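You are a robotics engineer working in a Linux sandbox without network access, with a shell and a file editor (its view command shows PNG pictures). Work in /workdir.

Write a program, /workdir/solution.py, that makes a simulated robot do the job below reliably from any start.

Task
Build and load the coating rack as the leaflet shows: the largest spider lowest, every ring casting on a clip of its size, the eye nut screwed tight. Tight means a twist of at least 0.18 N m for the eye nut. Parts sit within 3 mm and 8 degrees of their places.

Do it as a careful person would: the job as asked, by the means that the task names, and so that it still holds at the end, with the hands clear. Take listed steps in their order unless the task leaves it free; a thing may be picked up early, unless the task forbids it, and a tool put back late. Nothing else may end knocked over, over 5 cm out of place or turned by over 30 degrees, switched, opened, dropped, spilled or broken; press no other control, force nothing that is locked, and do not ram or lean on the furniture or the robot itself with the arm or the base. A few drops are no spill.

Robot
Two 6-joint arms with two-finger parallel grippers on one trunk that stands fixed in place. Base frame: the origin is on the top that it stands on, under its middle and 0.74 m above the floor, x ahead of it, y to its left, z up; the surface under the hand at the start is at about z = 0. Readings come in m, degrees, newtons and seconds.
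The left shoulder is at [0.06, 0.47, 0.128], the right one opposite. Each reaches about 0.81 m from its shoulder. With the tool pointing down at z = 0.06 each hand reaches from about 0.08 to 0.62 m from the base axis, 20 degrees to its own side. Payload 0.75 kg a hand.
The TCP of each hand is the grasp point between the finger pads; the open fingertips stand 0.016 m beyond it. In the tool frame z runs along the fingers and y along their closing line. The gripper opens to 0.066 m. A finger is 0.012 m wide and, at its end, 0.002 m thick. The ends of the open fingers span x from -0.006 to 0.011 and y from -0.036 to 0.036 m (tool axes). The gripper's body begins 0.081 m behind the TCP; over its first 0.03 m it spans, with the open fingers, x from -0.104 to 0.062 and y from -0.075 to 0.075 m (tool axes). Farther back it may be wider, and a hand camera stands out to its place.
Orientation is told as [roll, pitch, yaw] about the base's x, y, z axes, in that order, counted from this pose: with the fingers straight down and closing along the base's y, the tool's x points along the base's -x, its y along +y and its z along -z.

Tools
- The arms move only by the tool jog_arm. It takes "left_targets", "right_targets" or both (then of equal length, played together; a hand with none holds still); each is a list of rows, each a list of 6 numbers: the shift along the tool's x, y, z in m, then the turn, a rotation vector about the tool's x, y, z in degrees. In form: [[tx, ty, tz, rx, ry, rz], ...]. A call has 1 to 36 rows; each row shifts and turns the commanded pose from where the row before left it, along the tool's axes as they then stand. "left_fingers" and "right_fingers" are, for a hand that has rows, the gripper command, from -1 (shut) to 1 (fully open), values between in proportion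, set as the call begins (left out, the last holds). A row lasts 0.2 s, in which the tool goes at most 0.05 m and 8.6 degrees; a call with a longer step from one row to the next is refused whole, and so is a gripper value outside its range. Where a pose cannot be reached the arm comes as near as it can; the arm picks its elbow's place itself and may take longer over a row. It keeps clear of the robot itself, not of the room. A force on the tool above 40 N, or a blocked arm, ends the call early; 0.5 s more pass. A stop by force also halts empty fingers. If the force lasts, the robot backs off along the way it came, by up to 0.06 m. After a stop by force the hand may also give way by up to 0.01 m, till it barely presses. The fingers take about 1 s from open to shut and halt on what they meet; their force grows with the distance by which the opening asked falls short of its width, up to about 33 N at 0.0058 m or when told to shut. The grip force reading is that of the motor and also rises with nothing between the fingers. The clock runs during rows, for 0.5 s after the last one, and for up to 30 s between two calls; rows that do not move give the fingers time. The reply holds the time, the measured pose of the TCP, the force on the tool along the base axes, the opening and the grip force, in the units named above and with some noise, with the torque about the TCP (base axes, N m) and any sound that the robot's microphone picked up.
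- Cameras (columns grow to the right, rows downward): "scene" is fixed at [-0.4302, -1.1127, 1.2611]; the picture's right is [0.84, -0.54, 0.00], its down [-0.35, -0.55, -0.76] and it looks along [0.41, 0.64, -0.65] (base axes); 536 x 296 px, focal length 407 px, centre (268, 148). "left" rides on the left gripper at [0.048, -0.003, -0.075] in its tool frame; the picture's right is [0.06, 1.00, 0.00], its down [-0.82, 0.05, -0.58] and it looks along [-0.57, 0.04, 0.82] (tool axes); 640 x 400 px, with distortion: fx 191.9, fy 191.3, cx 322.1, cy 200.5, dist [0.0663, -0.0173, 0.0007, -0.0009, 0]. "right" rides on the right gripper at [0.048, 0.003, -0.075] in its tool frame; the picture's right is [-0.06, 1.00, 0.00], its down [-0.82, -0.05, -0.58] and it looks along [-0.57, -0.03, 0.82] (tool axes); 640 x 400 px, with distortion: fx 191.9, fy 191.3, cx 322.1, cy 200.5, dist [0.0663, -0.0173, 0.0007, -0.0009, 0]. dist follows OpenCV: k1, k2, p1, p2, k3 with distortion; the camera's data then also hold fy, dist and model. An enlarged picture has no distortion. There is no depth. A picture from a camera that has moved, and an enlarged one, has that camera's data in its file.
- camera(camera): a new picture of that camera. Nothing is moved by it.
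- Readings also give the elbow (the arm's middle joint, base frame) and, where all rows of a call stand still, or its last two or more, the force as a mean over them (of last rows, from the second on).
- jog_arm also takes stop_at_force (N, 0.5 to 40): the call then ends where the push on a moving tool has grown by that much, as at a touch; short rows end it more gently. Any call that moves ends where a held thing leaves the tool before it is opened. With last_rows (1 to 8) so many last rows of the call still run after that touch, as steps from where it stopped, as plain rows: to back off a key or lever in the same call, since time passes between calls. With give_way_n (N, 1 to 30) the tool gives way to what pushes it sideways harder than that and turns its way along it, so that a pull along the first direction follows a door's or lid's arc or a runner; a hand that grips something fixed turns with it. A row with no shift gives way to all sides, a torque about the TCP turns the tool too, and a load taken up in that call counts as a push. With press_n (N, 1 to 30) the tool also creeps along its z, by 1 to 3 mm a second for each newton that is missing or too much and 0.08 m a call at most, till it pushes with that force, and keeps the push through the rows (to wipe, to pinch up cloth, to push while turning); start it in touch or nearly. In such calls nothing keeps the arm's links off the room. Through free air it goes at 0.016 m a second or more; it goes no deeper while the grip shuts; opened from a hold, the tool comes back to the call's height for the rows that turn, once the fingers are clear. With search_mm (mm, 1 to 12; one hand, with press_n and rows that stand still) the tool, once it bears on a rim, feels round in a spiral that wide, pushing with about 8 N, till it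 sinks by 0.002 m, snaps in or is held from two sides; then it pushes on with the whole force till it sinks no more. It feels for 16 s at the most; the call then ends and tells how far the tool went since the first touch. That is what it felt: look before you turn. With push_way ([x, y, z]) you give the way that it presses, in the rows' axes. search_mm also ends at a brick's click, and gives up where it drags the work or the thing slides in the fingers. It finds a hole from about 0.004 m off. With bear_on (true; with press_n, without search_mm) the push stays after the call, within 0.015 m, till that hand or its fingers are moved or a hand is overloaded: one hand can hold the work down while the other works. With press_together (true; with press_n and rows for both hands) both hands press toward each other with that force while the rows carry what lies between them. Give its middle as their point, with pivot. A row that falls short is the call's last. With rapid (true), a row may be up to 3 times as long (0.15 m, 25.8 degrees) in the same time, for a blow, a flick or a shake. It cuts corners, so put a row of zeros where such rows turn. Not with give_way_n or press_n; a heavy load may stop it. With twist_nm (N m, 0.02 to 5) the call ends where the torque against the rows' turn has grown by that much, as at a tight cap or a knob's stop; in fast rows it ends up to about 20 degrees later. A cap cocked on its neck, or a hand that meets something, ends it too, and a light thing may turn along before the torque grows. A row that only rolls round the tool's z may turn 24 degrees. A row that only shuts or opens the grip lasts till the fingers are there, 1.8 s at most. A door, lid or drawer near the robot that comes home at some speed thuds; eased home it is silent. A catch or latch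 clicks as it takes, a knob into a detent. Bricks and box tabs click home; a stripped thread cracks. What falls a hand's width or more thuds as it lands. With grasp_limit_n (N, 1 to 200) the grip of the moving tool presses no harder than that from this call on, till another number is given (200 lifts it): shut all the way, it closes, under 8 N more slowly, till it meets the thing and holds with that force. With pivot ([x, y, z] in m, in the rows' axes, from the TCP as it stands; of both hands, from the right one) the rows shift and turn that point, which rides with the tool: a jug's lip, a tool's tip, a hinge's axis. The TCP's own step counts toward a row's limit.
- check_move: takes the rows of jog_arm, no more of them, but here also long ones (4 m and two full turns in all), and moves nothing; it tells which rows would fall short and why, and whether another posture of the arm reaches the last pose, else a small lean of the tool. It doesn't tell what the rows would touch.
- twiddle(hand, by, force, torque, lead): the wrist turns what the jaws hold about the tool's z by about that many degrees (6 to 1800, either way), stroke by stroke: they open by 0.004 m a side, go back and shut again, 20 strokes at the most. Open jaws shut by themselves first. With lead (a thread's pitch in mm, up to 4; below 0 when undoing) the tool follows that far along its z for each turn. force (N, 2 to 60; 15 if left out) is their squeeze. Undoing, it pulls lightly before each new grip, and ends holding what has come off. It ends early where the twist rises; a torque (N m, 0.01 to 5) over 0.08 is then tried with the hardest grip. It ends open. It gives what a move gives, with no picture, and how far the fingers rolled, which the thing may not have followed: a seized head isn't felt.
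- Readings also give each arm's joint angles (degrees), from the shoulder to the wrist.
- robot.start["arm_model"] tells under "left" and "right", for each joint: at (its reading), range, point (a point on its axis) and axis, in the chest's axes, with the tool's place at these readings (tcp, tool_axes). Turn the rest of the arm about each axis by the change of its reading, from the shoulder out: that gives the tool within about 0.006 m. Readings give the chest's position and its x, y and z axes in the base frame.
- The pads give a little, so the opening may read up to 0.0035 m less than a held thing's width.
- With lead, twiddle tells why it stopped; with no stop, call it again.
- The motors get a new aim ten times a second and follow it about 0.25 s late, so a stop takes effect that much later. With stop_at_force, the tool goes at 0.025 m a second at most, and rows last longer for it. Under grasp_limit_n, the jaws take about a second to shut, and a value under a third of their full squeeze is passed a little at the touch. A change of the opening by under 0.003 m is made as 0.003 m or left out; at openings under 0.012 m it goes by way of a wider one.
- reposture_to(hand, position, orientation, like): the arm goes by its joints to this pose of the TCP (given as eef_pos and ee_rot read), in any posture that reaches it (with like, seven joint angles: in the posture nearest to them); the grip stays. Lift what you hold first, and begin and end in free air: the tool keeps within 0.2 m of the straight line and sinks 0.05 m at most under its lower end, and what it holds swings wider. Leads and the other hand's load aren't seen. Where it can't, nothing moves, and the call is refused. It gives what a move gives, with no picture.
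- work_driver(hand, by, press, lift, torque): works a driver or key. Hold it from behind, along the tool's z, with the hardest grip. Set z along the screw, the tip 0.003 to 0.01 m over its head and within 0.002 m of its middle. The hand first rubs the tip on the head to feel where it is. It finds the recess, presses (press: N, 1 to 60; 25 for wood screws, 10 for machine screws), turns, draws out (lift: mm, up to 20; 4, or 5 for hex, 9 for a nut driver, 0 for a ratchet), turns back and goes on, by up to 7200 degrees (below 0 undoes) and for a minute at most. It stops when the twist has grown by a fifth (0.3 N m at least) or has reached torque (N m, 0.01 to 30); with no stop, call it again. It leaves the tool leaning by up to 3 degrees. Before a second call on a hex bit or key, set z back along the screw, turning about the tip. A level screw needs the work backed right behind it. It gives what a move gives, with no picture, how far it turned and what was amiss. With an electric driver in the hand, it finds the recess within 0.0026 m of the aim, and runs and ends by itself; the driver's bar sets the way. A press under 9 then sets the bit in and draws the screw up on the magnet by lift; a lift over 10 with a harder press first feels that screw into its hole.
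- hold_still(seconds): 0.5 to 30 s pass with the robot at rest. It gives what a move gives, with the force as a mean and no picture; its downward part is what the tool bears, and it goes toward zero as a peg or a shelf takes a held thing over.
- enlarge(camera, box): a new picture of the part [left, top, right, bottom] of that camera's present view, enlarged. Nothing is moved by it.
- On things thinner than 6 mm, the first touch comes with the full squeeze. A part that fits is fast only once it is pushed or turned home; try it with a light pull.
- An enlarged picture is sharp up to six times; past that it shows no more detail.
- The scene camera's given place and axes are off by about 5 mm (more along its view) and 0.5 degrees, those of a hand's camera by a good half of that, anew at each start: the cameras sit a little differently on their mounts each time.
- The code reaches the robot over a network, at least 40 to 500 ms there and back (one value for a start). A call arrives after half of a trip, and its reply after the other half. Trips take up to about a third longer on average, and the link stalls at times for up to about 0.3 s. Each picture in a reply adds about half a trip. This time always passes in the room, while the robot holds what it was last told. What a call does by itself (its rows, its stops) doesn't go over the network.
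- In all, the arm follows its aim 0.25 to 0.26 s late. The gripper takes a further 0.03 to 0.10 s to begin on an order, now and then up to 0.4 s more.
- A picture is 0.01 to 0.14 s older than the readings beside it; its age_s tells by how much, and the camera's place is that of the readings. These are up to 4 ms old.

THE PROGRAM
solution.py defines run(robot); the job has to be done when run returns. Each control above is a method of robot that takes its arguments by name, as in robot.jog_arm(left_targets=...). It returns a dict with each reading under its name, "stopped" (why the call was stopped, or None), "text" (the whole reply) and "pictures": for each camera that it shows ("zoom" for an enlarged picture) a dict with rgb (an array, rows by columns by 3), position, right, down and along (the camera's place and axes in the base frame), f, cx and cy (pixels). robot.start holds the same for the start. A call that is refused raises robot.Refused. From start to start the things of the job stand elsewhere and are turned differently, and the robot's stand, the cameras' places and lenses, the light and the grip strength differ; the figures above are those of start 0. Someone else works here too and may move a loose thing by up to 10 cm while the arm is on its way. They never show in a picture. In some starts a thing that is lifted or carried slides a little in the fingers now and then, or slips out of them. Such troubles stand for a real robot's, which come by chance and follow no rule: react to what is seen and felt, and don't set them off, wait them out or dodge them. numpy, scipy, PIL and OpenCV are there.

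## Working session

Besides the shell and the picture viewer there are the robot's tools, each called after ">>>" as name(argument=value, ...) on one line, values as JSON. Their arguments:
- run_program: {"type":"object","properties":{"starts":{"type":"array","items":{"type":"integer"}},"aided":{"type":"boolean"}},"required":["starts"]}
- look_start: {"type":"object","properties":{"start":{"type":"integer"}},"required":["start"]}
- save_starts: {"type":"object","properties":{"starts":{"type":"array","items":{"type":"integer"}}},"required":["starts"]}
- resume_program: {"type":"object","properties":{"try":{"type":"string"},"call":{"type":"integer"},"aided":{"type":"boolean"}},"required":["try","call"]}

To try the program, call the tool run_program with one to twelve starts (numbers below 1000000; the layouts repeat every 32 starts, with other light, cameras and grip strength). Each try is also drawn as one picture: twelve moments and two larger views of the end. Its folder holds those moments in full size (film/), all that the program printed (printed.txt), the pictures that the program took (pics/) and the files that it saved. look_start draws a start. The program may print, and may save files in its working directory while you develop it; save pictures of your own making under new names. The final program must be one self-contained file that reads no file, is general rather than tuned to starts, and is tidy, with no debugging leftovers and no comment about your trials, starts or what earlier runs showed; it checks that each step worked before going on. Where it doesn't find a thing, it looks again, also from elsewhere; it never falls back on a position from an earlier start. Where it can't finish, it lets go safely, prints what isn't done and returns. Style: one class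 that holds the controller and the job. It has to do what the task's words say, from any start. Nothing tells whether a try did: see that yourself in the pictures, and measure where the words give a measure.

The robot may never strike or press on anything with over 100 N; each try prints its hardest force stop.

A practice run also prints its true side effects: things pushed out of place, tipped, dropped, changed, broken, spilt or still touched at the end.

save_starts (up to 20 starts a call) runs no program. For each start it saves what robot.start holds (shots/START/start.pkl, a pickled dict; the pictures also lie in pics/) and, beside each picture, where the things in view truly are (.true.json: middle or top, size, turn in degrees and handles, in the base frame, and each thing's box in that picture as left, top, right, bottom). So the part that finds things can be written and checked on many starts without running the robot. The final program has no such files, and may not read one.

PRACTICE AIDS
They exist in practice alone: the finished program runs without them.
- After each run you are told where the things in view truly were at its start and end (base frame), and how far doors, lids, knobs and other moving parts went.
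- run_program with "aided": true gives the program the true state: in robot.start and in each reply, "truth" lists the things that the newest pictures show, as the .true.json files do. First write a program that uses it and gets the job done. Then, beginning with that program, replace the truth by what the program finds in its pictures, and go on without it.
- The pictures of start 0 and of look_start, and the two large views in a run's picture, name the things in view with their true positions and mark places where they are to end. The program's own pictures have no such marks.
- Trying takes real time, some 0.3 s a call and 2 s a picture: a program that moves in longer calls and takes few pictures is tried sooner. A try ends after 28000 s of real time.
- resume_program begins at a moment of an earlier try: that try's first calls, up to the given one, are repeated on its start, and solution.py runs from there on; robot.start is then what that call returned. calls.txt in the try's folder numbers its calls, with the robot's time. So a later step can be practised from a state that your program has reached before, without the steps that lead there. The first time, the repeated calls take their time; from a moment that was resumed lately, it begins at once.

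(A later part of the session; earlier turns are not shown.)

```bash
cd /workdir; cat src/b_shapes.py src/c_vision.py
```

```text
# ---------------------------------------------------------------- shapes of the things (mm)
# An outline is a table of samples: place, direction along the edge, direction outward, the
# rounded box section there (half width, half height, radius) and the weights of red, green,
# blue and the blue-to-red ratio under which the thing is brighter than what lies around it.

GREEN, BRASS, WHITE, BLUE = (-.7, 1, -.3, 0), (.5, .5, -1, 0), (0, 0, 1, 0), (-.8, 0, .4, 0)
DARK, LIGHT, BRIGHT_STEEL = (-.33, -.33, -.34, 0), (.33, .33, .34, 0), (-.7, 0, 1.4, 0)
MIRROR = (0, 0, 0, 1)
SHARP = (0, 0, 0)
TO_METRES = np.repeat([MM, 1, 1, MM, 1], (3, 3, 3, 3, 4))
FLANGE_TOP, POST_TOP, STUD_TOP = 0.018, 0.126, 0.148
RING_ON_TRAY, RING_ON_ARM = 0.020, 0.002
TRAY_HALF = np.array([0.112, 0.135])
# size: reach of the spider's arms, place of its clips, turn of its hole; the half length and
# half width of the ring's hole and the ring's wall
SIZES = {'large': (104.4, 75, 0, 19, 8.1, 8.1), 'medium': (87, 62, 45, 15.7, 7.1, 7),
         'small': (70, 50, 0, 12, 6.1, 5.9)}
# Half of a ring's outer edge: shares of the hole's half length and half width, plus walls.
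RING_EDGE = np.array([(0, -1, 0, -.94), (1, -1, .3, -.89), (1, -1, .95, -.55), (1, -1, 1, 0),
                      (1, 1, .81, .2), (1, 1, .64, .75), (1, 1, .1, 1.2), (.55, 1, 0, 1.38),
                      (0, 1, 0, 1.43)])
NUT = SimpleNamespace(radius=11.4, barrel=14.3, eye=29.5, eye_radius=14.3, wire=3.9)


def samples(places, along, outward, section, colour):
    parts = (places, along, outward, section, colour)
    return np.hstack([np.broadcast_to(part, (len(places), np.shape(part)[-1])) for part in parts])


def line(start, end, outward, section, colour, count):
    start, way = np.array(start, float), np.subtract(end, start)
    along = unit(way)
    outward = unit(outward - along * (along @ outward))
    places = start + np.outer((np.arange(count) + .5) / count, way)
    return samples(places, along, outward, section, colour)


def bar(start, end, across, section, colour, count):
    return np.vstack([line(start, end, side * across, section, colour, count) for side in (1, -1)])


def circle(radius, z, side, section, colour, count, first=0, last=360):
    angles = (first + (np.arange(count) + .5) / count * (last - first)) * DEG
    out = np.c_[np.cos(angles), np.sin(angles), 0 * angles]
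    return samples(out * radius + z * Z, np.cross(Z, out), out * side, section, colour)


def cylinder(radius, height, colour, count, first=0, last=360):
    return circle(radius - 1, height / 2, 1, (1, height / 2, .4), colour, count, first, last)


def moved(edges, pose):
    rotation = pose[:3, :3].T
    return np.hstack([carried(pose, edges[:, :3]), edges[:, 3:6] @ rotation,
                      edges[:, 6:9] @ rotation, edges[:, 9:]])


def around(edges, count):
    return np.vstack([moved(edges, turn(Z, 2 * np.pi * k / count)) for k in range(count)])


def beads(start, end, radius):
    """Balls (x, y, z, radius) in a row: the body of a thing, for sight lines and clearance."""
    count = 1 + int(np.ceil(norm(np.subtract(end, start)) / radius))
    return np.c_[np.linspace(start, end, count), np.full(count, radius)]


def hoop(radius, z, ball):
    out = circle(radius, z, 1, SHARP, WHITE, int(2 * np.pi * radius / ball) + 1)[:, :3]
    return np.c_[out, np.full(len(out), ball)]


def moved_balls(balls, pose):
    return np.c_[carried(pose, balls[:, :3]), balls[:, 3]]


def grasps(point, width, yaws, tilts=range(-45, 46, 9), cost=0.0, frame=np.eye(4)):
    """Poses of the tool with its pads at this point, turned and then tilted about their closing line."""
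    return [SimpleNamespace(
        pose=shift(*np.multiply(point, MM)) @ frame @ turn(Z, yaw * DEG) @ turn(Y, tilt * DEG) @ DOWN @ shift(*-PAD),
        width=width * MM, cost=cost + (tilt / 40) ** 2) for yaw in yaws for tilt in tilts]


def shape(edges, balls, colour, blob, symmetry, grasps=(), height=0, step=3, rest=np.eye(4)):
    """blob: radius and height of the patch by which the thing is first noticed; symmetry: the
    turns that leave it the same (0: any); step: the first search's grid; rest: how it lies."""
    edges = np.vstack(edges) * TO_METRES
    return SimpleNamespace(edges=edges, balls=np.vstack(balls) * MM, colour=np.array(colour),
                           blob=np.array(blob) * MM, symmetry=symmetry, grasps=grasps,
                           height=height * MM, rest=rest, step=step * MM,
                           radius=norm(edges[:, :3] - height * MM / 2 * Z, axis=1).max())


def spider_shape(tip, clip, hole_turn, half_length, half_width, _):
    section, z = (.745 * half_width, .7, .4), 1.9
    long, wide = .9 * half_length - 4.25, half_width - 3.3
    hole = line((5.3, -4, 19.7), (5.3, 4, 19.7), -X, SHARP, LIGHT, 3)
    arm = np.vstack([
        bar((16, 0, z), (clip - long - 9, 0, z), Y, section, GREEN, 7),
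        bar((tip - 5, 0, z), (tip - 1, 0, z), Y, section, GREEN, 2),
        line((tip - 1, -3, z), (tip - 1, 3, z), X, (1, .7, .4), GREEN, 3),
        bar((clip - long + 1, 0, 14.9), (clip + long - 1, 0, 14.9), Y, (wide, .2, 0), WHITE, 3),
        bar((clip, -2.5, 14.9), (clip, 2.5, 14.9), X, (long, .2, 0), WHITE, 2),
        cylinder(12.25, 20, GREEN, 4, 33, 57), moved(hole, turn(Z, hole_turn * DEG))])
    body = np.vstack([beads((16, 0, z), (tip - 4, 0, z), 4),
                      beads((clip - long, 0, 10), (clip + long, 0, 10), 4.5)])
    balls = [moved_balls(body, turn(Z, k * np.pi / 2)) for k in range(4)] + [(0, 0, 10, 12.3)]
    return shape([around(arm, 4)], balls, GREEN, (13, 12), 4,
                 grasps((0, 0, 12.5), 24, range(0, 360, 15)), 20)


def ring_shape(half_length, half_width, wall):
    """Its origin lies under the middle of the hole; the bulged side is toward +y."""
    hole = np.array([half_length, half_width])
    outer = np.c_[RING_EDGE[:, :2] * hole + RING_EDGE[:, 2:] * wall, np.full(len(RING_EDGE), 2.5)]
    inner = np.c_[np.array([(0, 1), (1, 1), (1, -1), (0, -1)]) * hole, np.full(4, 3.2)]
    edges = []
    for points, half in ((outer, 2.5), (inner, .8)):
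        for start, end in zip(points, points[1:]):
            out, count = unit(np.cross(end - start, Z)), int(norm(end - start) / 3.5) + 1
            for mirror in ((1, 1, 1), (-1, 1, 1)):
                edges.append(line((start - half * out) * mirror, (end - half * out) * mirror,
                                  out * mirror, (half,) * 3, WHITE, count))
    a, b = hole + wall / 2
    corners = [(a, -b, 2.5), (a, b + 1, 2.5), (-a, b + 1, 2.5), (-a, -b, 2.5), (a, -b, 2.5)]
    balls = [beads(p, q, wall / 2) for p, q in zip(corners, corners[1:])]
    return shape(edges, balls, WHITE, (.8 * a, 3), 1,
                 grasps((0, .245 * wall, 2.7), np.ptp(outer[:, 1]), (0, 180), range(-50, 51, 5)), 5, step=2)


def nut_shape(lying):
    """Its eye stands in the plane of x and z. Only the faces that mirror the ceiling show."""
    upright = shift(z=NUT.eye) @ turn(X, np.pi / 2)
    band, up, arc = (3.4, shift(y=.6), (20, -25, 205)) if lying else (3, shift(z=2), (12, 48, 132))
    edges = [moved(circle(NUT.eye_radius, 0, side, (band,) * 3, MIRROR, *arc), up @ upright)
             for side in (1, -1)]
    balls = [moved_balls(hoop(NUT.eye_radius, 0, NUT.wire), upright), hoop(5.5, 5.5, 6), hoop(4.5, 12, 6)]
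    if not lying:
        edges.append(circle(NUT.radius - .2, NUT.barrel, 1, SHARP, MIRROR, 28))
        on_axis = grasps((-2.5, 0, 9), 22, (0,), (0,)) + grasps((2.5, 0, 9), 22, (180,), (0,))
        return shape(edges, balls, MIRROR, (13, 25), 2, on_axis, 48, 1.5)
    base = circle(NUT.radius, .4, 1, SHARP, MIRROR, 8, 35, 145)
    base[:, 6:9] = -Z
    edges += [base, bar(1.5 * Z + Y, (NUT.barrel - 1) * Z + Y, X, (NUT.radius - 1,) * 3, MIRROR, 4)]
    across = grasps((0, 1.2, NUT.eye), 2 * (NUT.eye_radius + NUT.wire), (0, 180), range(-44, 45, 4),
                    frame=turn(X, -102.5 * DEG) @ turn(Z, np.pi / 2))
    for roll, tilt in itertools.product(range(-30, 31, 15), range(-140, -85, 13)):
        across += grasps((0, 0, 6), 22, (0, 180), (0,), 2 + (roll / 40) ** 2 + ((tilt + 102) / 40) ** 2,
                         turn(Z, roll * DEG) @ turn(X, tilt * DEG) @ turn(Z, np.pi / 2))
    return shape(edges, balls, MIRROR, (17, 12), 1, across, 48, 1.6,
                 shift(0, 24 * MM, 13.6 * MM) @ turn(X, 102.5 * DEG))


def leaflet_shape():
    lean = np.array([148, 0, 257])
    edges = [line((0, -205, 0), (0, 205, 0), -X, SHARP, WHITE, 24)]
    edges += [line(210 * side, 210 * side + .4 * lean, side, SHARP, WHITE, 8) for side in (Y, -Y)]
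    rows = [share * lean + 12 * unit(np.cross(Y, lean)) for share in np.linspace(.03, .97, 15)]
    rows += [(185 - 37 * share, 0, 257 * share) for share in np.linspace(.04, .9, 10)]
    balls = [beads(row - 200 * Y, row + 200 * Y, 14) for row in np.array(rows)]
    return shape(edges, balls, WHITE, (0, 0), 1, step=10)


def tray_shape():
    section = (1, 3, .5)
    sides = np.vstack([line((110.9, -125, 3), (110.9, 125, 3), X, section, BLUE, 16),
                       line((-102, 133.9, 3), (102, 133.9, 3), Y, section, BLUE, 16)])
    balls = [beads((x, -124, 0), (x, 124, 0), 12) for x in np.linspace(-101, 101, 11)]
    return shape([around(sides, 2)], balls, BLUE, (120, 6), 2, step=10)


def finger_edges(opening):
    corners = np.array([(-2.5, 0, 16.5), (8.3, 0, 16.5), (7.45, 2.1, 16.1), (-17.9, 4.1, -24.8),
                        (12.63, 14.66, -11.8)]) + opening / MM / 2 * Y
    edges = []
    for side in (1, -1):
        back, front, outer, up_back, up_outer = corners * (1, side, 1)
        edges += [line(back + X, front - X, np.array([0, -side, .3]), SHARP, DARK, 6),
                  line(back - Z, up_back, np.array([-.3, -side, 0]), SHARP, DARK, 12),
                  line(outer - Z, up_outer, np.array([1, 0, .5]), SHARP, DARK, 12)]
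    return np.vstack(edges) * TO_METRES


POST_BALLS = [beads((0, 0, 22), (0, 0, 122), 7), beads((0, 0, 130), (0, 0, 144), 4)]
SHAPES = {
    'stand': shape([circle(64, 5.2, 1, (2, 5.2, 1), DARK, 56), circle(13.9, 16.5, 1, SHARP, LIGHT, 16),
                    bar((0, 0, 135), (0, 0, 144), X, (3.9, 3.9, 3.9), BRIGHT_STEEL, 5)],
                   POST_BALLS + [hoop(58, 3, 8), hoop(42, 1, 9)], DARK, (66, 10), 0, step=6),
    'post': shape([around(line((5, -4, 16.3), (5, 4, 16.3), X, SHARP, DARK, 8), 4),
                   bar((0, 0, 17), (0, 0, 26), X, (5, 5, 0), DARK, 8),
                   circle(13.9, 16, 1, SHARP, LIGHT, 24)],
                  [beads((0, 0, 22), (0, 0, 122), 5.5)], DARK, (0, 0), 4, step=.6),
    'spacer': shape([circle(11.9, 15.8, 1, SHARP, WHITE, 28), circle(7.5, 15.3, -1, SHARP, WHITE, 20)],
                    [hoop(7, 5, 5), hoop(7.5, 11.5, 4.5)], BRIGHT_STEEL, (12, 14), 0,
                    grasps((0, 0, 9.5), 23, range(0, 360, 30)), 16, step=1.5),
    'collar': shape([cylinder(13.9, 9.8, BRASS, 32), circle(6.5, 9, -1, SHARP, BRASS, 16)],
                    [hoop(9.3, 5, 4.8)], BRASS, (14, 7), 0, grasps((0, 0, 6.5), 27, range(0, 360, 30)), 10, step=2),
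    'nut': nut_shape(False), 'lying nut': nut_shape(True), 'leaflet': leaflet_shape(), 'tray': tray_shape(),
    **{size + ' spider': spider_shape(*sizes) for size, sizes in SIZES.items()},
    **{size + ' ring': ring_shape(*sizes[3:]) for size, sizes in SIZES.items()}}
SPIDERS = tuple(size + ' spider' for size in SIZES)
RINGS = tuple(size + ' ring' for size in SIZES)
NUTS = ('nut', 'lying nut')
# A nut that is let go with this much lean falls onto its base.
NEARLY_UPRIGHT = shift(z=3 * MM) @ turn(X, 15 * DEG)
MAST = np.vstack([beads((0, 0, 0), (0, 0, .06), .055), beads((0, 0, .06), (-.02, 0, .4), .035)])


# The room's walls, just beyond the table's far and left edges, as huge balls placed from the stand.
WALLS = np.array([(100.43, 0, 0, 100), (0, 100.72, 0, 100)])
# ---------------------------------------------------------------- fitting outlines to pictures

def project(picture, points):
    """Pixels of points that are given in the camera's frame."""
    depth = np.maximum(points[..., 2], 1e-3)
    x, y = points[..., 0] / depth, points[..., 1] / depth
    k1, k2, p1, p2 = picture.get('dist', np.zeros(4))[:4]
    r2 = np.minimum(x * x + y * y, 4.5)
    gain = 1 + k1 * r2 + k2 * r2 * r2
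    u = x * gain + 2 * p1 * x * y + p2 * (r2 + 2 * x * x)
    v = y * gain + 2 * p2 * x * y + p1 * (r2 + 2 * y * y)
    return np.stack([u * picture['f'] + picture['cx'] - .5,
                     v * picture.get('fy', picture['f']) + picture['cy'] - .5], -1)


def channels(rgb):
    """Red, green, blue, and the ratio of blue to red, which shadows leave alone."""
    rgb = rgb.astype(np.float32)
    return np.dstack([rgb, 150 * np.log((rgb[..., 2] + 10) / (rgb[..., 0] + 10))])


def pixels_at(image, uv):
    return cv2.remap(image, uv.astype(np.float32), None, cv2.INTER_LINEAR,
                     borderMode=cv2.BORDER_REPLICATE)


def in_frame(picture, uv, border=4):
    rows, columns = picture['rgb'].shape[:2]
    return np.all((uv > border) & (uv < (columns - 1 - border, rows - 1 - border)), axis=-1)


def silhouette(edges, eye):
    """The point of each section that a sight line grazes, and the outward normal there."""
    centre, along, out = edges[:, :3], edges[:, 3:6], edges[:, 6:9]
    wide, high, radius = edges[:, 9:10], edges[:, 10:11], edges[:, 11:12]
    up = np.cross(along, out)
    points = centre
    for _ in range(2):
        normal = unit(np.cross(along, points - eye))
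        normal *= np.where(np.sum(normal * out, 1, keepdims=True) < 0, -1, 1)
        corner = np.sign(np.sum(normal * up, 1, keepdims=True))
        points = centre + out * (wide - radius) + up * (high - radius) * corner + normal * radius
    return points, normal


def edge_pixels(picture, seen, edges):
    """For a thing at `seen` in the camera's frame: its outline in space and in the picture."""
    points, normal = silhouette(edges, inv(seen)[:3, 3])
    uv = project(picture, carried(seen, points))
    along = unit(project(picture, carried(seen, points + 1e-5 * edges[:, 3:6])) - uv)
    outward = (project(picture, carried(seen, points + 1e-5 * normal)) - uv) / 1e-5
    across = along[:, ::-1] * (-1, 1)
    scale = np.sum(across * outward, 1)
    return SimpleNamespace(points=points, normal=normal, uv=uv, along=along,
                           across=across * np.sign(scale)[:, None], scale=np.abs(scale) + 1e-6)


def behind_balls(points, eye, balls):
    sight = points - eye
    length = norm(sight, axis=1, keepdims=True)
    centres = balls[:, :3] - eye
    depth = sight / length @ centres.T
    miss = np.sum(centres ** 2, 1) - depth ** 2
    return np.any((miss < balls[:, 3] ** 2) & (depth < length - balls[:, 3]) & (depth > 0), axis=1)


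def behind_fingers(points, eye, opening):
    """Points and eye in the tool's frame; the sight lines are judged where they pass the tips."""
    rise = points[..., 2:] - eye[2]
    tips = eye + (points - eye) * (FINGERTIP - eye[2]) / np.maximum(rise, 1e-3)
    x, beyond = tips[..., 0], np.abs(tips[..., 1]) - opening / 2
    inner = beyond > -1.5 * MM + np.maximum(0, -2.5 * MM - x) * (4.5 * opening + .05)
    outer = x < np.maximum(-1 * MM, 10 * MM - beyond * .25)
    between = (np.abs(points[..., 1]) < opening / 2 - MM) & (points[..., 2] < FINGERTIP)
    return inner & outer & ~between | (rise[..., 0] < 5 * MM)


def nearest_edges(picture, outline, colours, reach):
    """How far outward (m) the picture's edge lies from each sample, and whether there is one."""
    span = np.maximum(reach * outline.scale, 1.5)[:, None]
    half = min(np.ceil(np.median(span) * 1.5), 90) + 3
    steps = np.arange(-half, half + .1, .5)
    grid = outline.uv[:, None] + outline.across[:, None] * steps[:, None]
    rgb = sum(pixels_at(picture['image'], grid + side * outline.along[:, None]) for side in (-1, 0, 1))
    change = gaussian_filter1d(rgb, 1.8, axis=1, order=1) / -1.5
    slope = np.einsum('nmc,nc->nm', change, colours)
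    peak = (slope[:, 1:-1] >= slope[:, :-2]) & (slope[:, 1:-1] > slope[:, 2:])
    weight = peak * np.minimum(slope[:, 1:-1], 20 + .2 * slope[:, 1:-1])
    best = np.argmax(weight * np.exp(-(steps[1:-1] / span) ** 2), axis=1) + 1
    before, at, after = (slope[np.arange(len(best)), best + k] for k in (-1, 0, 1))
    offset = steps[best] + .25 * (before - after) / np.minimum(before - 2 * at + after, -1e-6)
    return offset / outline.scale, (at > 2.5) & (np.abs(offset) < 1.3 * span[:, 0])


def fit_outline(picture, seen, edges, prior, reach, tolerance=.6 * MM):
    """Refines `seen`. prior: the information matrix of a twist from it, in the thing's axes."""
    start = seen
    for width in np.geomspace(reach, tolerance, 5):
        outline = edge_pixels(picture, seen, edges)
        offset, found = nearest_edges(picture, outline, edges[:, 12:], width)
        rows = np.hstack([outline.normal, np.cross(outline.points, outline.normal)])
        noise = np.hypot(.3 / outline.scale, .12 * MM)
        gone, step = to_twist(inv(start) @ seen), np.zeros(6)
        for spread in (1, .5, .3, .3):
            scale = np.maximum(spread * width, noise)
            weight = found / noise ** 2 / (1 + ((offset - rows @ step) / scale) ** 2) ** 2 / 3
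            information = rows.T * weight @ rows
            pull = rows.T @ (weight * offset)
            step = np.linalg.solve(information + prior, pull - prior @ gone)
        seen = seen @ from_twist(step)
    good = found & (np.abs(offset - rows @ step) < np.maximum(tolerance, .8 / outline.scale))
    return SimpleNamespace(seen=seen, information=information, pull=pull - information @ step,
                           count=int(good.sum()), share=good.mean(), good=good, outline=outline)


def best_on_grid(picture, camera, edges, pose, centre, radius, yaws, step):
    """The pose, slid over the table and turned about `centre`, whose outline best meets edges."""
    blur = max(.7, .55 * step * picture['f'] / norm(camera[:3, 3] - pose[:3, 3]))
    shrink = min(1.0, 1.5 / blur)
    image = cv2.resize(picture['image'], None, fx=shrink, fy=shrink, interpolation=cv2.INTER_AREA)
    image = cv2.GaussianBlur(image, (0, 0), blur * shrink)
    dv, du = (slope * 2.5 * blur * shrink for slope in np.gradient(image, axis=(0, 1)))
    ticks = np.arange(-round(radius / step), round(radius / step) + 1) * step
    slides = np.array([(x, y, 0) for x in ticks for y in ticks if np.hypot(x, y) < radius + step])
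    best = (-np.inf, pose)
    for yaw in yaws:
        turned = shift(*centre) @ turn(Z, yaw) @ shift(*-centre) @ pose
        seen = inv(camera) @ turned
        outline = edge_pixels(picture, seen, edges)
        uv = project(picture, carried(seen, outline.points)[:, None] + slides @ camera[:3, :3])
        small = (uv + .5) * shrink - .5
        across = outline.across[:, None]
        slope = pixels_at(du, small) * across[..., :1] + pixels_at(dv, small) * across[..., 1:]
        contrast = -np.einsum('nmc,nc->nm', slope, edges[:, 12:])
        score = np.sum((np.tanh(contrast / 18) + contrast / 250) * in_frame(picture, uv), axis=0)
        if score.max() > best[0]:
            best = (score.max(), shift(*slides[score.argmax()]) @ turned)
    return best[1]
```

```bash
cd /workdir; cat src/d_motion.py src/e_seeing.py
```

```text
# ---------------------------------------------------------------- the controller and the job

# Spread of the joints' offsets, of their sag and of the camera's seat, and of one look's noise.
ERROR_SPREAD = np.r_[np.array([1, 1.5, 1.5, 3, 3, 3]) * DEG, .001, .02, .03, .15, .15, .001,
                     .003, .003, .004, .01, .01, .01]
LOOK_NOISE = np.repeat([.25 * MM, .08 * DEG], 3)
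FINGER_NOISE = np.repeat([.15 * MM, .4 * DEG], 3)
# How far a thing may be from where it is expected: shifts and turns about the room's axes.
ROUGHLY = np.array([.02, .02, .015, .07, .07, .3])
LOOSELY = np.array([.03, .03, .0007, .01, .01, .5])
RESTING = np.array([.01, .01, .0015, .006, .006, .3])
ON_POST = np.array([.002, .002, .0015, .02, .02, .2])
IN_FINGERS = np.array([.003, .003, .002, .05, .05, .05])
HOVER, OVER_CLIP, ENTRY, SPARE_OPENING = 0.035, 0.03, STUD_TOP + 0.012, 0.014
RELAY_COST, CLEAR_OF_EYE = 3.0, 0.052
SPIDER_PLAY = 2 * DEG
# The nut: how high its base stands when it meets the thread, the thread's pitch, how far the
# wrist turns either way, and the twist (N m) to reach, with a margin over the 0.18 asked.
THREAD_START, PITCH, WRIST_RANGE, TIGHT = STUD_TOP - 0.0075, 1.25 * MM, 160 * DEG, 0.25
ON_EYE = shift(z=0.04) @ DOWN
STOCK = {('tray',): 1, RINGS: 12, SPIDERS: 3, ('collar',): 1, ('spacer',): 3, NUTS: 1}
SEARCH_PLACES = {
    'left': ((.28, .28), (.18, .15), (.42, .40), (.30, .0), (.45, .1), (.15, .4), (.3, .6)),
    'right': ((.30, -.15), (.47, -.35), (.18, -.42), (.62, -.28), (.46, .0), (.33, -.5), (.15, -.1),
              (.55, -.6), (.3, .1))}


class RackBuilder:
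    """Drives both arms, keeps track of the things on the table and does the job.

    A step that fails raises RuntimeError; the step above it tries again or gives up.
    """

    def __init__(self, robot):
        self.robot = robot
        self.reply = robot.start
        self.aim = {hand: self.reading(hand) for hand in HANDS}
        self.aim_unsure = dict.fromkeys(HANDS, True)
        self.lag_learned = {hand: np.zeros((3, 6)) for hand in HANDS}
        self.errors = {hand: np.zeros(18) for hand in HANDS}
        self.lens = {hand: robot.start['pictures'][hand] for hand in HANDS}
        self.told_mount = {hand: inv(self.reading(hand)) @ self.told_camera(self.lens[hand])
                           for hand in HANDS}
        self.held = dict.fromkeys(HANDS)
        self.stand, self.things, self.sightings = None, [], []
        self.last_seen = np.zeros(2)
        self.nut_tight = False
        self.random = np.random.default_rng(1)

    # ------------------------------------------------------------ where the arms are

    def reading(self, hand):
        pose = shift(*self.reply[hand + '_eef_pos'])
        pose[:3, :3] = Rotation.from_euler('xyz', self.reply[hand + '_ee_rot'], degrees=True).as_matrix()
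        return pose @ DOWN

    @staticmethod
    def told_camera(picture):
        return from_axes(picture['position'], [picture[axis] for axis in ('right', 'down', 'along')])

    def joints(self, hand):
        return solve_joints(hand, self.reading(hand))

    def joint_errors(self, hand, q):
        return self.errors[hand][:6] + self.errors[hand][6:12] * gravity_levers(hand, q)

    def tool(self, hand, q=None):
        """Where the tool truly is at these (or the present) joint readings."""
        q = self.joints(hand) if q is None else q
        return chain(hand, q + self.joint_errors(hand, q))[0]

    def joints_for(self, hand, pose):
        q = solve_joints(hand, leaned(hand, pose))
        return np.clip(q - self.joint_errors(hand, q - self.joint_errors(hand, q)), JOINT_LOW, JOINT_HIGH)

    def mount(self, hand):
        return MOUNT[hand] @ from_twist(self.errors[hand][12:])

    def opening(self, hand):
        return self.reply[hand + '_gripper_width']

    # ------------------------------------------------------------ moving

    def lag(self, hand, q, way):
        """Command minus reading while each joint slides `way` (-1, 1), or rests mid-play (0)."""
        out = norm(wrist_of(hand, chain(hand, q)[0])[:2])
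        level = np.sin(q[1] + q[2])
        low = np.array([-.12, .39 - 4.85 * out, -.8 * level, -.13, -.16, -.12]) * DEG
        high = np.array([.12, .34 - 1.55 * out, -.1 * level, .13, .16, .12]) * DEG
        low, high = low + self.lag_learned[hand][-1], high + self.lag_learned[hand][1]
        return (high + low) / 2 + way * (high - low) / 2

    def drive(self, hand, commands, pace=1.0, rest=3, **options):
        """Sends the arm through these joint commands; False if something stopped it."""
        rows = []
        for q in commands:
            target = chain(hand, q)[0]
            way = to_twist(inv(self.aim[hand]) @ target)
            count = int(max(norm(way[:3]) / .035, norm(way[3:]) / (7.5 * DEG)) / pace) + 1
            for left in range(count, 0, -1):
                step = to_twist(inv(self.aim[hand]) @ target) / left
                self.aim[hand] = self.aim[hand] @ from_twist(step)
                rows.append(np.r_[step[:3], step[3:] / DEG].tolist())
        rows += [[0.0] * 6] * rest
        for first in range(0, len(rows), 36):
            self.reply = self.robot.jog_arm(**{hand + '_targets': rows[first:first + 36]}, **options)
            if self.reply['stopped'] or 'out of reach' in self.reply['text']:
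                self.lose_aim(hand)
                return False
        return True

    def lose_aim(self, hand):
        q = self.joints(hand)
        self.aim[hand] = chain(hand, q + self.lag(hand, q, 0))[0]
        self.aim_unsure[hand] = True

    def renew_aim(self, hand):
        """In free air: gives the arm an absolute aim, from which rows can be counted again."""
        aim = self.aim[hand]
        try:
            self.reply = self.robot.reposture_to(
                hand=hand, position=aim[:3, 3].tolist(),
                orientation=Rotation.from_matrix((aim @ DOWN)[:3, :3]).as_euler('xyz', True).tolist(),
                like=list(self.reply[hand + '_joint angles']))
            self.aim_unsure[hand] = False
        except self.robot.Refused:
            pass

    def follow(self, hand, path, **options):
        """Takes the joint readings along this path, with the friction's lag made up for."""
        path = [self.joints(hand)] + list(path)
        ways = [np.clip((b - a) / (.1 * DEG), -1, 1) for a, b in zip(path, path[1:])]
        commands = [q + self.lag(hand, q, way) for q, way in zip(path, ways[:1] + ways)]
        return self.drive(hand, commands, **options)

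    def straight(self, hand, start, goal, step=.02):
        way = to_twist(inv(start) @ goal)
        count = int(max(norm(way[:3]) / step, norm(way[3:]) / (6 * DEG))) + 1
        return [self.joints_for(hand, start @ from_twist(way * k / count)) for k in range(1, count + 1)]

    def glide(self, hand, goal, pace=.4, **options):
        return self.follow(hand, self.straight(hand, self.tool(hand), goal, .03 * pace), pace=pace,
                           **options)

    def rise(self, hand, height, pace=.5):
        return self.glide(hand, shift(z=height) @ self.tool(hand), pace)

    def settle(self, hand, goal, within=.5 * MM, tries=8):
        """Nudges the joints that are off, and learns their play, until the tool is at the goal."""
        wanted, extra = self.joints_for(hand, goal), np.zeros((3, 6))
        effect = jacobian(hand, wanted) * np.array([1, 1, .7, .07, .07, .07])[:, None]
        damped = np.linalg.solve(effect.T @ effect + .02 ** 2 * np.eye(6), effect.T @ effect)
        for count in range(tries):
            q = self.joints(hand)
            if norm(effect @ (wanted - q)) < within * (1 + count / 8):
                return True
            step = damped @ (wanted - q)
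            way = np.sign(step).astype(int) * (norm(effect, axis=0) * np.abs(step) > .4 * within)
            target = q + step * np.abs(way)
            if not self.drive(hand, [target + self.lag(hand, q, way) + extra[way, range(6)]]):
                return False
            short = np.clip(target - self.joints(hand), -.3 * DEG, .3 * DEG)
            for side in (-1, 1):
                extra[side] += .3 * short * (way == side)
                learned = self.lag_learned[hand][side] + .2 * short * (way == side)
                self.lag_learned[hand][side] = np.clip(learned, -.8 * DEG, .8 * DEG)
        if norm(effect @ (wanted - self.joints(hand))) < 3 * within:
            return True
        self.aim_unsure[hand] = True
        self.lag_learned[hand] /= 2
        return False

    def obstacles(self, *besides):
        skipped = besides + tuple(self.held.values())
        walls = [WALLS + (*self.stand.pose[:3, 3], 0)] if self.stand else []
        return np.vstack([MAST] + walls + [moved_balls(thing.shape.balls, thing.pose) for thing in self.things
                                           if not any(thing is other for other in skipped)])

    def room_to_pass(self, hand, pose, balls):
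        gap = room_around(hand, pose, self.opening(hand), balls)
        thing = self.held[hand]
        if thing:
            load = moved_balls(thing.shape.balls, pose @ thing.grip)
            gap = min(gap, np.min(cdist(load[:, :3], balls[:, :3]) - balls[:, 3] - load[:, 3:]))
        return gap

    def travel(self, hand, goal):
        """Up, across at the lowest height that clears everything known, and down to the goal."""
        if self.aim_unsure[hand] and self.tool(hand)[2, 3] > .06:
            self.renew_aim(hand)
        start, balls, best = self.tool(hand), self.obstacles(), (-np.inf, None)
        for height in (.07, .12, .17, .21, .25, .3, .35):
            ends = [shift(z=max(0, height - end[2, 3])) @ end for end in (start, goal)]
            up, down = self.straight(hand, start, ends[0]), self.straight(hand, goal, ends[1])[::-1]
            count = int(np.abs((down[0] - up[-1]) * (1.8, 1.8, 1.3, 1, 1, 1)).max() / (7 * DEG)) + 2
            across = np.linspace(up[-1], down[0], count)
            poses = [self.tool(hand, q) for q in np.linspace(up[-1], down[0], 2 * count)]
            gap = min(min(self.room_to_pass(hand, pose, balls), pose[2, 3] - .03) for pose in poses)
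            if gap > best[0]:
                best = (gap, up + list(across[1:]) + down[1:] + [self.joints_for(hand, goal)])
            if gap > .02:
                break
        if not self.follow(hand, best[1], rest=4):
            raise RuntimeError(f'the {hand} arm was stopped on its way')

    def park(self, hand):
        goal = flat(.25, SHOULDER[hand][1], z=.27) @ DOWN
        if norm(self.tool(hand)[:3, 3] - goal[:3, 3]) > .05:
            self.travel(hand, goal)

    def set_fingers(self, hand, opening, **options):
        command = float(np.clip(2 * opening / FULL_OPENING - 1, -1, 1))
        self.drive(hand, [], rest=2, **{hand + '_fingers': command}, **options)

    # ------------------------------------------------------------ seeing

    def camera(self, picture):
        return self.tool(picture['hand'], picture['q']) @ self.mount(picture['hand'])

    def photograph(self, hand, points=None, margin=0.0):
        """A picture by the hand's camera, enlarged on these points if there are any."""
        if points is None:
            picture = self.robot.camera(camera=hand)['pictures'][hand]
        else:
            seen = carried(inv(self.tool(hand) @ self.mount(hand)), points)
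            uv = np.clip(project(self.lens[hand], seen), 0, (640, 400))
            border = 3 + margin * self.lens[hand]['f'] / max(np.median(seen[:, 2]), .05)
            half = np.clip(np.max((np.ptp(uv, axis=0) / 2 + border) / (1.6, 1)), 34, 200) * np.array([1.6, 1])
            middle = np.clip((uv.min(0) + uv.max(0)) / 2, half, (640, 400) - half)
            box = np.r_[middle - half, middle + half].round().astype(int).tolist()
            picture = self.robot.enlarge(camera=hand, box=box)['pictures']['zoom']
        q = solve_joints(hand, self.told_camera(picture) @ inv(self.told_mount[hand]))
        return dict(picture, hand=hand, q=q, image=channels(picture['rgb']),
                    opening=self.opening(hand))

    def close_up(self, hand, thing, margin):
        return self.photograph(hand, carried(self.pose_of(thing), thing.shape.edges[:, :3]), margin)

    def pose_of(self, thing):
        for hand in HANDS:
            if self.held[hand] is thing:
                return self.tool(hand) @ thing.grip
        return thing.pose

    def visible_edges(self, picture, thing, pose):
        hand, camera = picture['hand'], self.camera(picture)
        outline = edge_pixels(picture, inv(camera) @ pose, thing.shape.edges)
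        points = carried(pose, outline.points)
        others = [moved_balls(other.shape.balls, self.pose_of(other)) for other in self.things
                  if other is not thing and other.kind not in ('tray', 'leaflet')
                  and not (thing.kind == 'post' and other.kind == 'stand')]
        own = moved_balls(thing.shape.balls, pose) * (1, 1, 1, .85)
        in_tool = carried(self.mount(hand) @ inv(camera), points)
        hidden = (behind_balls(points, camera[:3, 3], np.vstack([own] + others))
                  | behind_fingers(in_tool, self.mount(hand)[:3, 3], picture['opening']))
        return thing.shape.edges[in_frame(picture, outline.uv) & ~hidden]

    def measure(self, picture, thing, spread, radius=0.0, yaws=(0.0,), pose=None):
        """Fits a thing's outline near its expected pose; the fit's share says how well it holds."""
        camera, shape = self.camera(picture), thing.shape
        pose = self.pose_of(thing) if pose is None else pose
        edges = self.visible_edges(picture, thing, pose)
        if len(edges) > 5 and (radius or len(yaws) > 1):
            centre = carried(pose, shape.height / 2 * Z)
            pose = best_on_grid(picture, camera, edges, pose, centre, radius, yaws, shape.step)
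            edges = self.visible_edges(picture, thing, pose)
        if len(edges) < max(6, .2 * len(shape.edges)):
            return SimpleNamespace(pose=pose, share=0.0, count=0)
        to_room = np.kron(np.eye(2), pose[:3, :3]) / spread[:, None]
        fit = fit_outline(picture, inv(camera) @ pose, edges, to_room.T @ to_room,
                          1.3 * shape.step, (1.1 if thing.kind in NUTS else .6) * MM)
        fit.pose = camera @ fit.seen
        return fit

    @staticmethod
    def yaws_for(shape, span=np.pi):
        if not shape.symmetry:
            return (0.0,)
        span = min(span, np.pi / shape.symmetry)
        return np.linspace(-span, span, 2 * int(span * shape.radius / shape.step / 1.6) + 3)

    def on_tray(self, points, margin=0.0):
        inside = np.zeros(points.shape[:-1], bool)
        for tray in self.all_of('tray'):
            inside |= np.all(np.abs(carried(inv(tray.pose), points)[..., :2]) < TRAY_HALF + margin, axis=-1)
        return inside

    def blobs(self, picture, shape, floor):
        """Places at the floor's height where a patch of the shape's colour and size stands out."""
        radius, height = shape.blob
        cell, hand, camera = max(2 * MM, radius / 8), picture['hand'], self.camera(picture)
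        middle = self.stand.pose[1, 3] if self.stand else 0
        x, y = np.meshgrid(np.arange(.0, .73, cell), np.arange(-.7, .7, cell) + middle)
        grid = np.dstack([x, y, np.full_like(x, floor + height)])
        seen = carried(inv(camera), grid)
        uv = project(picture, seen)
        clear = in_frame(picture, uv) & ~behind_fingers(
            carried(self.mount(hand), seen), self.mount(hand)[:3, 3], picture['opening'])
        clear &= self.on_tray(grid) == (floor > 0)
        colour = grey_closing(pixels_at(picture['image'], uv) @ shape.colour, int(1.3 * radius / cell))
        means = []
        for sigma in np.array([.6, 1.3]) * radius / cell:
            weight = cv2.GaussianBlur(clear * 1.0, (0, 0), sigma)
            means.append(cv2.GaussianBlur(colour * clear, (0, 0), sigma) / (weight + 1e-6))
        contrast = (means[0] - means[1]) * clear
        peaks = (contrast == maximum_filter(contrast, int(2.5 * radius / cell))) & (contrast > 2.5)
        return grid[peaks][np.argsort(-contrast[peaks])]

    def explained(self, picture, place):
        """Whether a known thing lies at this place or hides it."""
        balls = self.obstacles(*self.all_of('tray'))
        middles = [self.middle(thing) for thing in self.things if thing.shape.grasps]
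        return (behind_balls(place[None], self.camera(picture)[:3, 3], balls * (1, 1, 1, 1.3))[0]
                or np.min(norm(balls[:, :3] - place, axis=1) - balls[:, 3]) < 4 * MM
                or any(norm(middle - place) < .015 for middle in middles))

    @staticmethod
    def new_thing(kind, pose):
        return SimpleNamespace(kind=kind, shape=SHAPES[kind], pose=pose, grip=None, fitted=False)

    def middle(self, thing):
        return carried(self.pose_of(thing), thing.shape.height / 2 * Z)

    def identify(self, picture, kinds, place, floor, spread):
        """Which of these kinds best explains what the picture shows at a place."""
        candidates, sight = [], place - self.camera(picture)[:3, 3]
        for kind in kinds:
            shape = SHAPES[kind]
            height = floor + carried(shape.rest, shape.height / 2 * Z)[2]
            middle = place + sight * (height - place[2]) / sight[2]
            thing = self.new_thing(kind, flat(*middle[:2], z=floor) @ shape.rest)
            fit = self.measure(picture, thing, spread, 5.5 * shape.step, self.yaws_for(shape))
            thing.pose = fit.pose
            candidates.append((fit.share * min(1, fit.count / len(shape.edges) / .55), thing))
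        return max(candidates, key=lambda candidate: candidate[0])

    def all_of(self, *kinds):
        return [thing for thing in self.things if thing.kind in kinds]

    def overlook(self, hand, place):
        """Goes to where the camera sees this part of the table from high above."""
        self.park(OTHER[hand])
        out = np.array([np.clip(place[0] - .05, .2, .34), min(place[1], .45)]) - SHOULDER[hand][:2]
        eye = SHOULDER[hand][:2] + unit(out) * np.clip(norm(out), .22, .38)
        self.travel(hand, facing(np.r_[eye, .40], np.r_[place, 0], 0))
        if not self.held[hand] and self.opening(hand) < FULL_OPENING - 2 * MM:
            self.set_fingers(hand, FULL_OPENING)

    def scan(self, hand, wanted, spread):
        """Adds what the camera now shows of the wanted things: {kinds that look alike: number}."""
        picture = self.photograph(hand)
        for kinds, number in wanted.items():
            for floor in (RING_ON_TRAY, 0) if kinds[0] in RINGS else (0,):
                places, misses = self.blobs(picture, SHAPES[kinds[len(kinds) // 2]], floor), 0
                for place in places:
                    if len(self.all_of(*kinds)) >= number or misses > 5:
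                        break
                    if self.explained(picture, place):
                        continue
                    share, thing = self.identify(picture, kinds, place, floor, spread)
                    if share > .55:
                        close = self.close_up(hand, thing, .015)
                        share, thing = self.identify(close, kinds, self.middle(thing), floor, spread)
                    if share > .74 and not self.explained(picture, self.middle(thing)):
                        self.things.append(thing)
                    else:
                        misses += 1

    def search(self, hands, wanted, first=(), spread=LOOSELY):
        """Looks over the table, from more and more places, until all wanted things are known."""
        for hand in hands:
            for place in tuple(first) + SEARCH_PLACES[hand]:
                wanted = {kinds: n for kinds, n in wanted.items() if len(self.all_of(*kinds)) < n}
                if not wanted:
                    return
                self.overlook(hand, place)
                self.scan(hand, wanted, spread)
        for kinds, number in wanted.items():
            if len(self.all_of(*kinds)) < number:
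                raise RuntimeError(f'could not find every {" or ".join(kinds)}')

    def find_leaflet(self, hand):
        """The leaflet's board stands behind the work, where the gripper's body could meet it."""
        behind = self.stand.pose[:2, 3] + (.2, 0)
        for side in (0, .12, -.12):
            self.overlook(hand, behind + (0, side))
            leaflet = self.new_thing('leaflet', flat(*behind))
            fit = self.measure(self.photograph(hand), leaflet, LOOSELY, .3, np.linspace(-.4, .4, 17))
            if fit.share > .7 and fit.count > .55 * len(leaflet.shape.edges):
                leaflet.pose = fit.pose
                self.things.append(leaflet)
                return
        raise RuntimeError('could not find the leaflet')

    def find_post_turn(self, hand):
        """Turns the stand's frame to the flats of its square post, as several close looks show them."""
        flange, turns = carried(self.stand.pose, FLANGE_TOP * Z), []

        def awkwardness(pose):
            sight = carried(pose, MOUNT[hand][:3, 3]) - flange
            return norm(sight) + .4 * abs(np.arcsin(unit(sight)[2]) - 58 * DEG)

        for pose in sorted(self.viewpoints(hand, self.stand, 80), key=awkwardness)[:10]:
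            self.travel(hand, pose)
            post = self.new_thing('post', self.stand.pose)
            fit = self.measure(self.close_up(hand, post, .006), post, ON_POST, .004, self.yaws_for(post.shape))
            if fit.share > .7 and fit.count > .5 * len(post.shape.edges):
                turns.append(np.exp(4j * yaw_of(fit.pose)))
                agreeing = [other for other in turns if abs(other - turns[-1]) < 4 * 3 * DEG]
                if len(agreeing) == 3:
                    self.stand.pose = flat(*flange[:2], np.angle(sum(agreeing)) / 4)
                    return
        raise RuntimeError('could not see how the post is turned')

    # ------------------------------------------------------------ calibration

    def sighting_model(self, hand, q, pose):
        """How the errors (18), the thing's place (3) and a look's noise show in its seen pose."""
        tool = np.eye(4) if q is None else self.tool(hand, q)
        camera, back = tool @ self.mount(hand), np.kron(np.eye(2), pose[:3, :3].T)
        axes, lever = camera[:3, :3].T, pose[:3, 3] - camera[:3, 3]
        seat = -back @ np.vstack([np.hstack([axes, 0 * axes]), np.hstack([np.cross(axes, lever), axes])]).T
        joints, sag, noise = np.zeros((6, 6)), np.zeros((6, 6)), np.diag(FINGER_NOISE)
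        if q is not None:
            joints = -back @ jacobian(hand, q + self.joint_errors(hand, q), pose[:3, 3])
            sag, noise = joints * gravity_levers(hand, q), seat * LOOK_NOISE
        return inv(camera) @ pose, np.hstack([joints, sag, seat]), back[:, (0, 1, 5)], noise @ noise.T

    def solve_errors(self):
        """Least squares over all sightings, for both arms' errors and the fixtures' places.
        Returns the information matrix."""
        fixtures = [thing for thing in self.things if thing.kind in ('stand', 'tray')]
        for thing in fixtures:
            thing.pose = flat(*thing.pose[:2, 3], yaw_of(thing.pose))
        spread = np.r_[ERROR_SPREAD, ERROR_SPREAD, np.ones(3 * len(fixtures))]
        for softness in (1e4, 1e3, 100, 30):
            information = np.diag(spread ** -2)
            pull = -information[:, :36] @ np.concatenate([self.errors[hand] for hand in HANDS])
            for hand, q, thing, fit in self.sightings:
                seen, errors, place, noise = self.sighting_model(hand, q, thing.pose if thing else np.eye(4))
                rows = np.zeros((6, len(spread)))
                rows[:, 18 * HANDS.index(hand):][:, :18] = errors
                if thing:
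                    rows[:, 36 + 3 * [t is thing for t in fixtures].index(True):][:, :3] = place
                blur = inv(np.eye(6) + fit.information @ noise)
                miss = to_twist(inv(fit.seen) @ seen)
                weight = 1 / (1 + miss @ blur @ fit.information @ miss / softness)
                information += weight * rows.T @ blur @ fit.information @ rows
                pull += weight * rows.T @ blur @ (fit.pull - fit.information @ miss)
            step = np.linalg.solve(information, pull)
            for k, hand in enumerate(HANDS):
                self.errors[hand] += step[18 * k:18 * k + 18]
            for thing, (x, y, yaw) in zip(fixtures, step[36:].reshape(-1, 3)):
                thing.pose = shift(x, y) @ thing.pose @ turn(Z, yaw)
        return information

    def sight_fingers(self, hand):
        """The fingers' edges against the far wall show how the camera sits on the gripper."""
        self.travel(hand, flat(.45, .94 * SHOULDER[hand][1], z=.37) @ turn(Y, -55 * DEG) @ DOWN)
        for opening in (.025, FULL_OPENING):
            self.set_fingers(hand, opening)
            edges = finger_edges(self.opening(hand))
            picture = self.photograph(hand, carried(self.tool(hand), edges[:, :3]), .008)
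            seen = inv(self.mount(hand))
            edges = edges[in_frame(picture, edge_pixels(picture, seen, edges).uv)]
            fit = fit_outline(picture, seen, edges, np.diag(np.repeat([.006, .02], 3) ** -2), .007)
            if fit.share > .75:
                self.sightings.append((hand, None, None, fit))
                self.solve_errors()

    def sight_fixture(self, hand, thing, rough=False):
        picture = self.close_up(hand, thing, .06 if rough else .02)
        fit = self.measure(picture, thing, ROUGHLY, .06 if rough else .018, self.yaws_for(thing.shape, .1))
        if fit.share > .65 and fit.count > .35 * len(thing.shape.edges):
            self.sightings.append((hand, picture['q'], thing, fit))
            return True
        return False

    def viewpoints(self, hand, thing, number):
        """Random safe poses from which the hand's camera sees a fixture."""
        balls, poses = self.obstacles(), []
        for _ in range(40 * number):
            eye = self.random.uniform((.1, -.3, .2), (.4, .3, .42)) + thing.pose[1, 3] * Y
            target = thing.pose[:3, 3] + self.random.normal(0, .025, 3) + .03 * Z
            pose = facing(eye, target, self.random.uniform(-np.pi, np.pi))
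            if (reach_left(hand, pose) > .015 and pose[2, 2] < -.7 and .1 < pose[0, 3] < .4
                    and pose[1, 3] * SENSE[hand] < .1 and abs(pose[1, 3]) < .55
                    and room_around(hand, pose, FULL_OPENING, balls) > .04):
                poses.append(pose)
            if len(poses) == number:
                break
        return poses

    def calibrate(self, hand, fixtures, looks):
        """Looks at the fixtures from the poses that tell most about the arm's errors."""
        self.park(OTHER[hand])
        views = [(thing, pose) for thing in fixtures for pose in self.viewpoints(hand, thing, 60)]
        own, done = slice(18 * HANDS.index(hand), 18 * HANDS.index(hand) + 18), 0
        for _ in range(2 * looks):
            unsure = inv(self.solve_errors())[own, own]
            if done == looks:
                return

            def gain(view):
                q = solve_joints(hand, view[1])
                _, errors, _, noise = self.sighting_model(hand, q, view[0].pose)
                noise = noise + np.diag(np.array([.0002, .0002, .0005, .002, .002, 1]) ** 2)
                told = np.linalg.slogdet(np.eye(6) + inv(noise) @ errors @ unsure @ errors.T)[1]
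                way = np.abs(q - self.joints(hand)).max()
                return told - way * (6 if done < 2 else .3)

            thing, pose = views.pop(int(np.argmax([gain(view) for view in views])))
            self.travel(hand, pose)
            done += self.sight_fixture(hand, thing, rough=done < 3)
        raise RuntimeError(f'could not calibrate the {hand} arm')

    def survey(self):
        """Calibrates both arms and finds everything that the job needs."""
        for hand in HANDS:
            self.travel(hand, shift(z=max(0, .26 - self.tool(hand)[2, 3])) @ self.tool(hand))
            self.park(hand)
        for hand, kind in (('right', 'stand'), ('left', 'tray')):
            self.sight_fingers(hand)
            self.search([hand], {(kind,): 1}, spread=ROUGHLY)
            self.stand = self.things[0]
            self.sight_fixture(hand, self.things[-1], rough=True)
            self.calibrate(hand, self.all_of('stand', 'tray'), 9)
        self.search(HANDS, {RINGS: 12}, [self.things[-1].pose[:2, 3]])
        near = 'left' if self.stand.pose[1, 3] > 0 else 'right'
        self.find_leaflet(near)
        self.find_post_turn(near)
        self.search(HANDS[::-1], STOCK)
```

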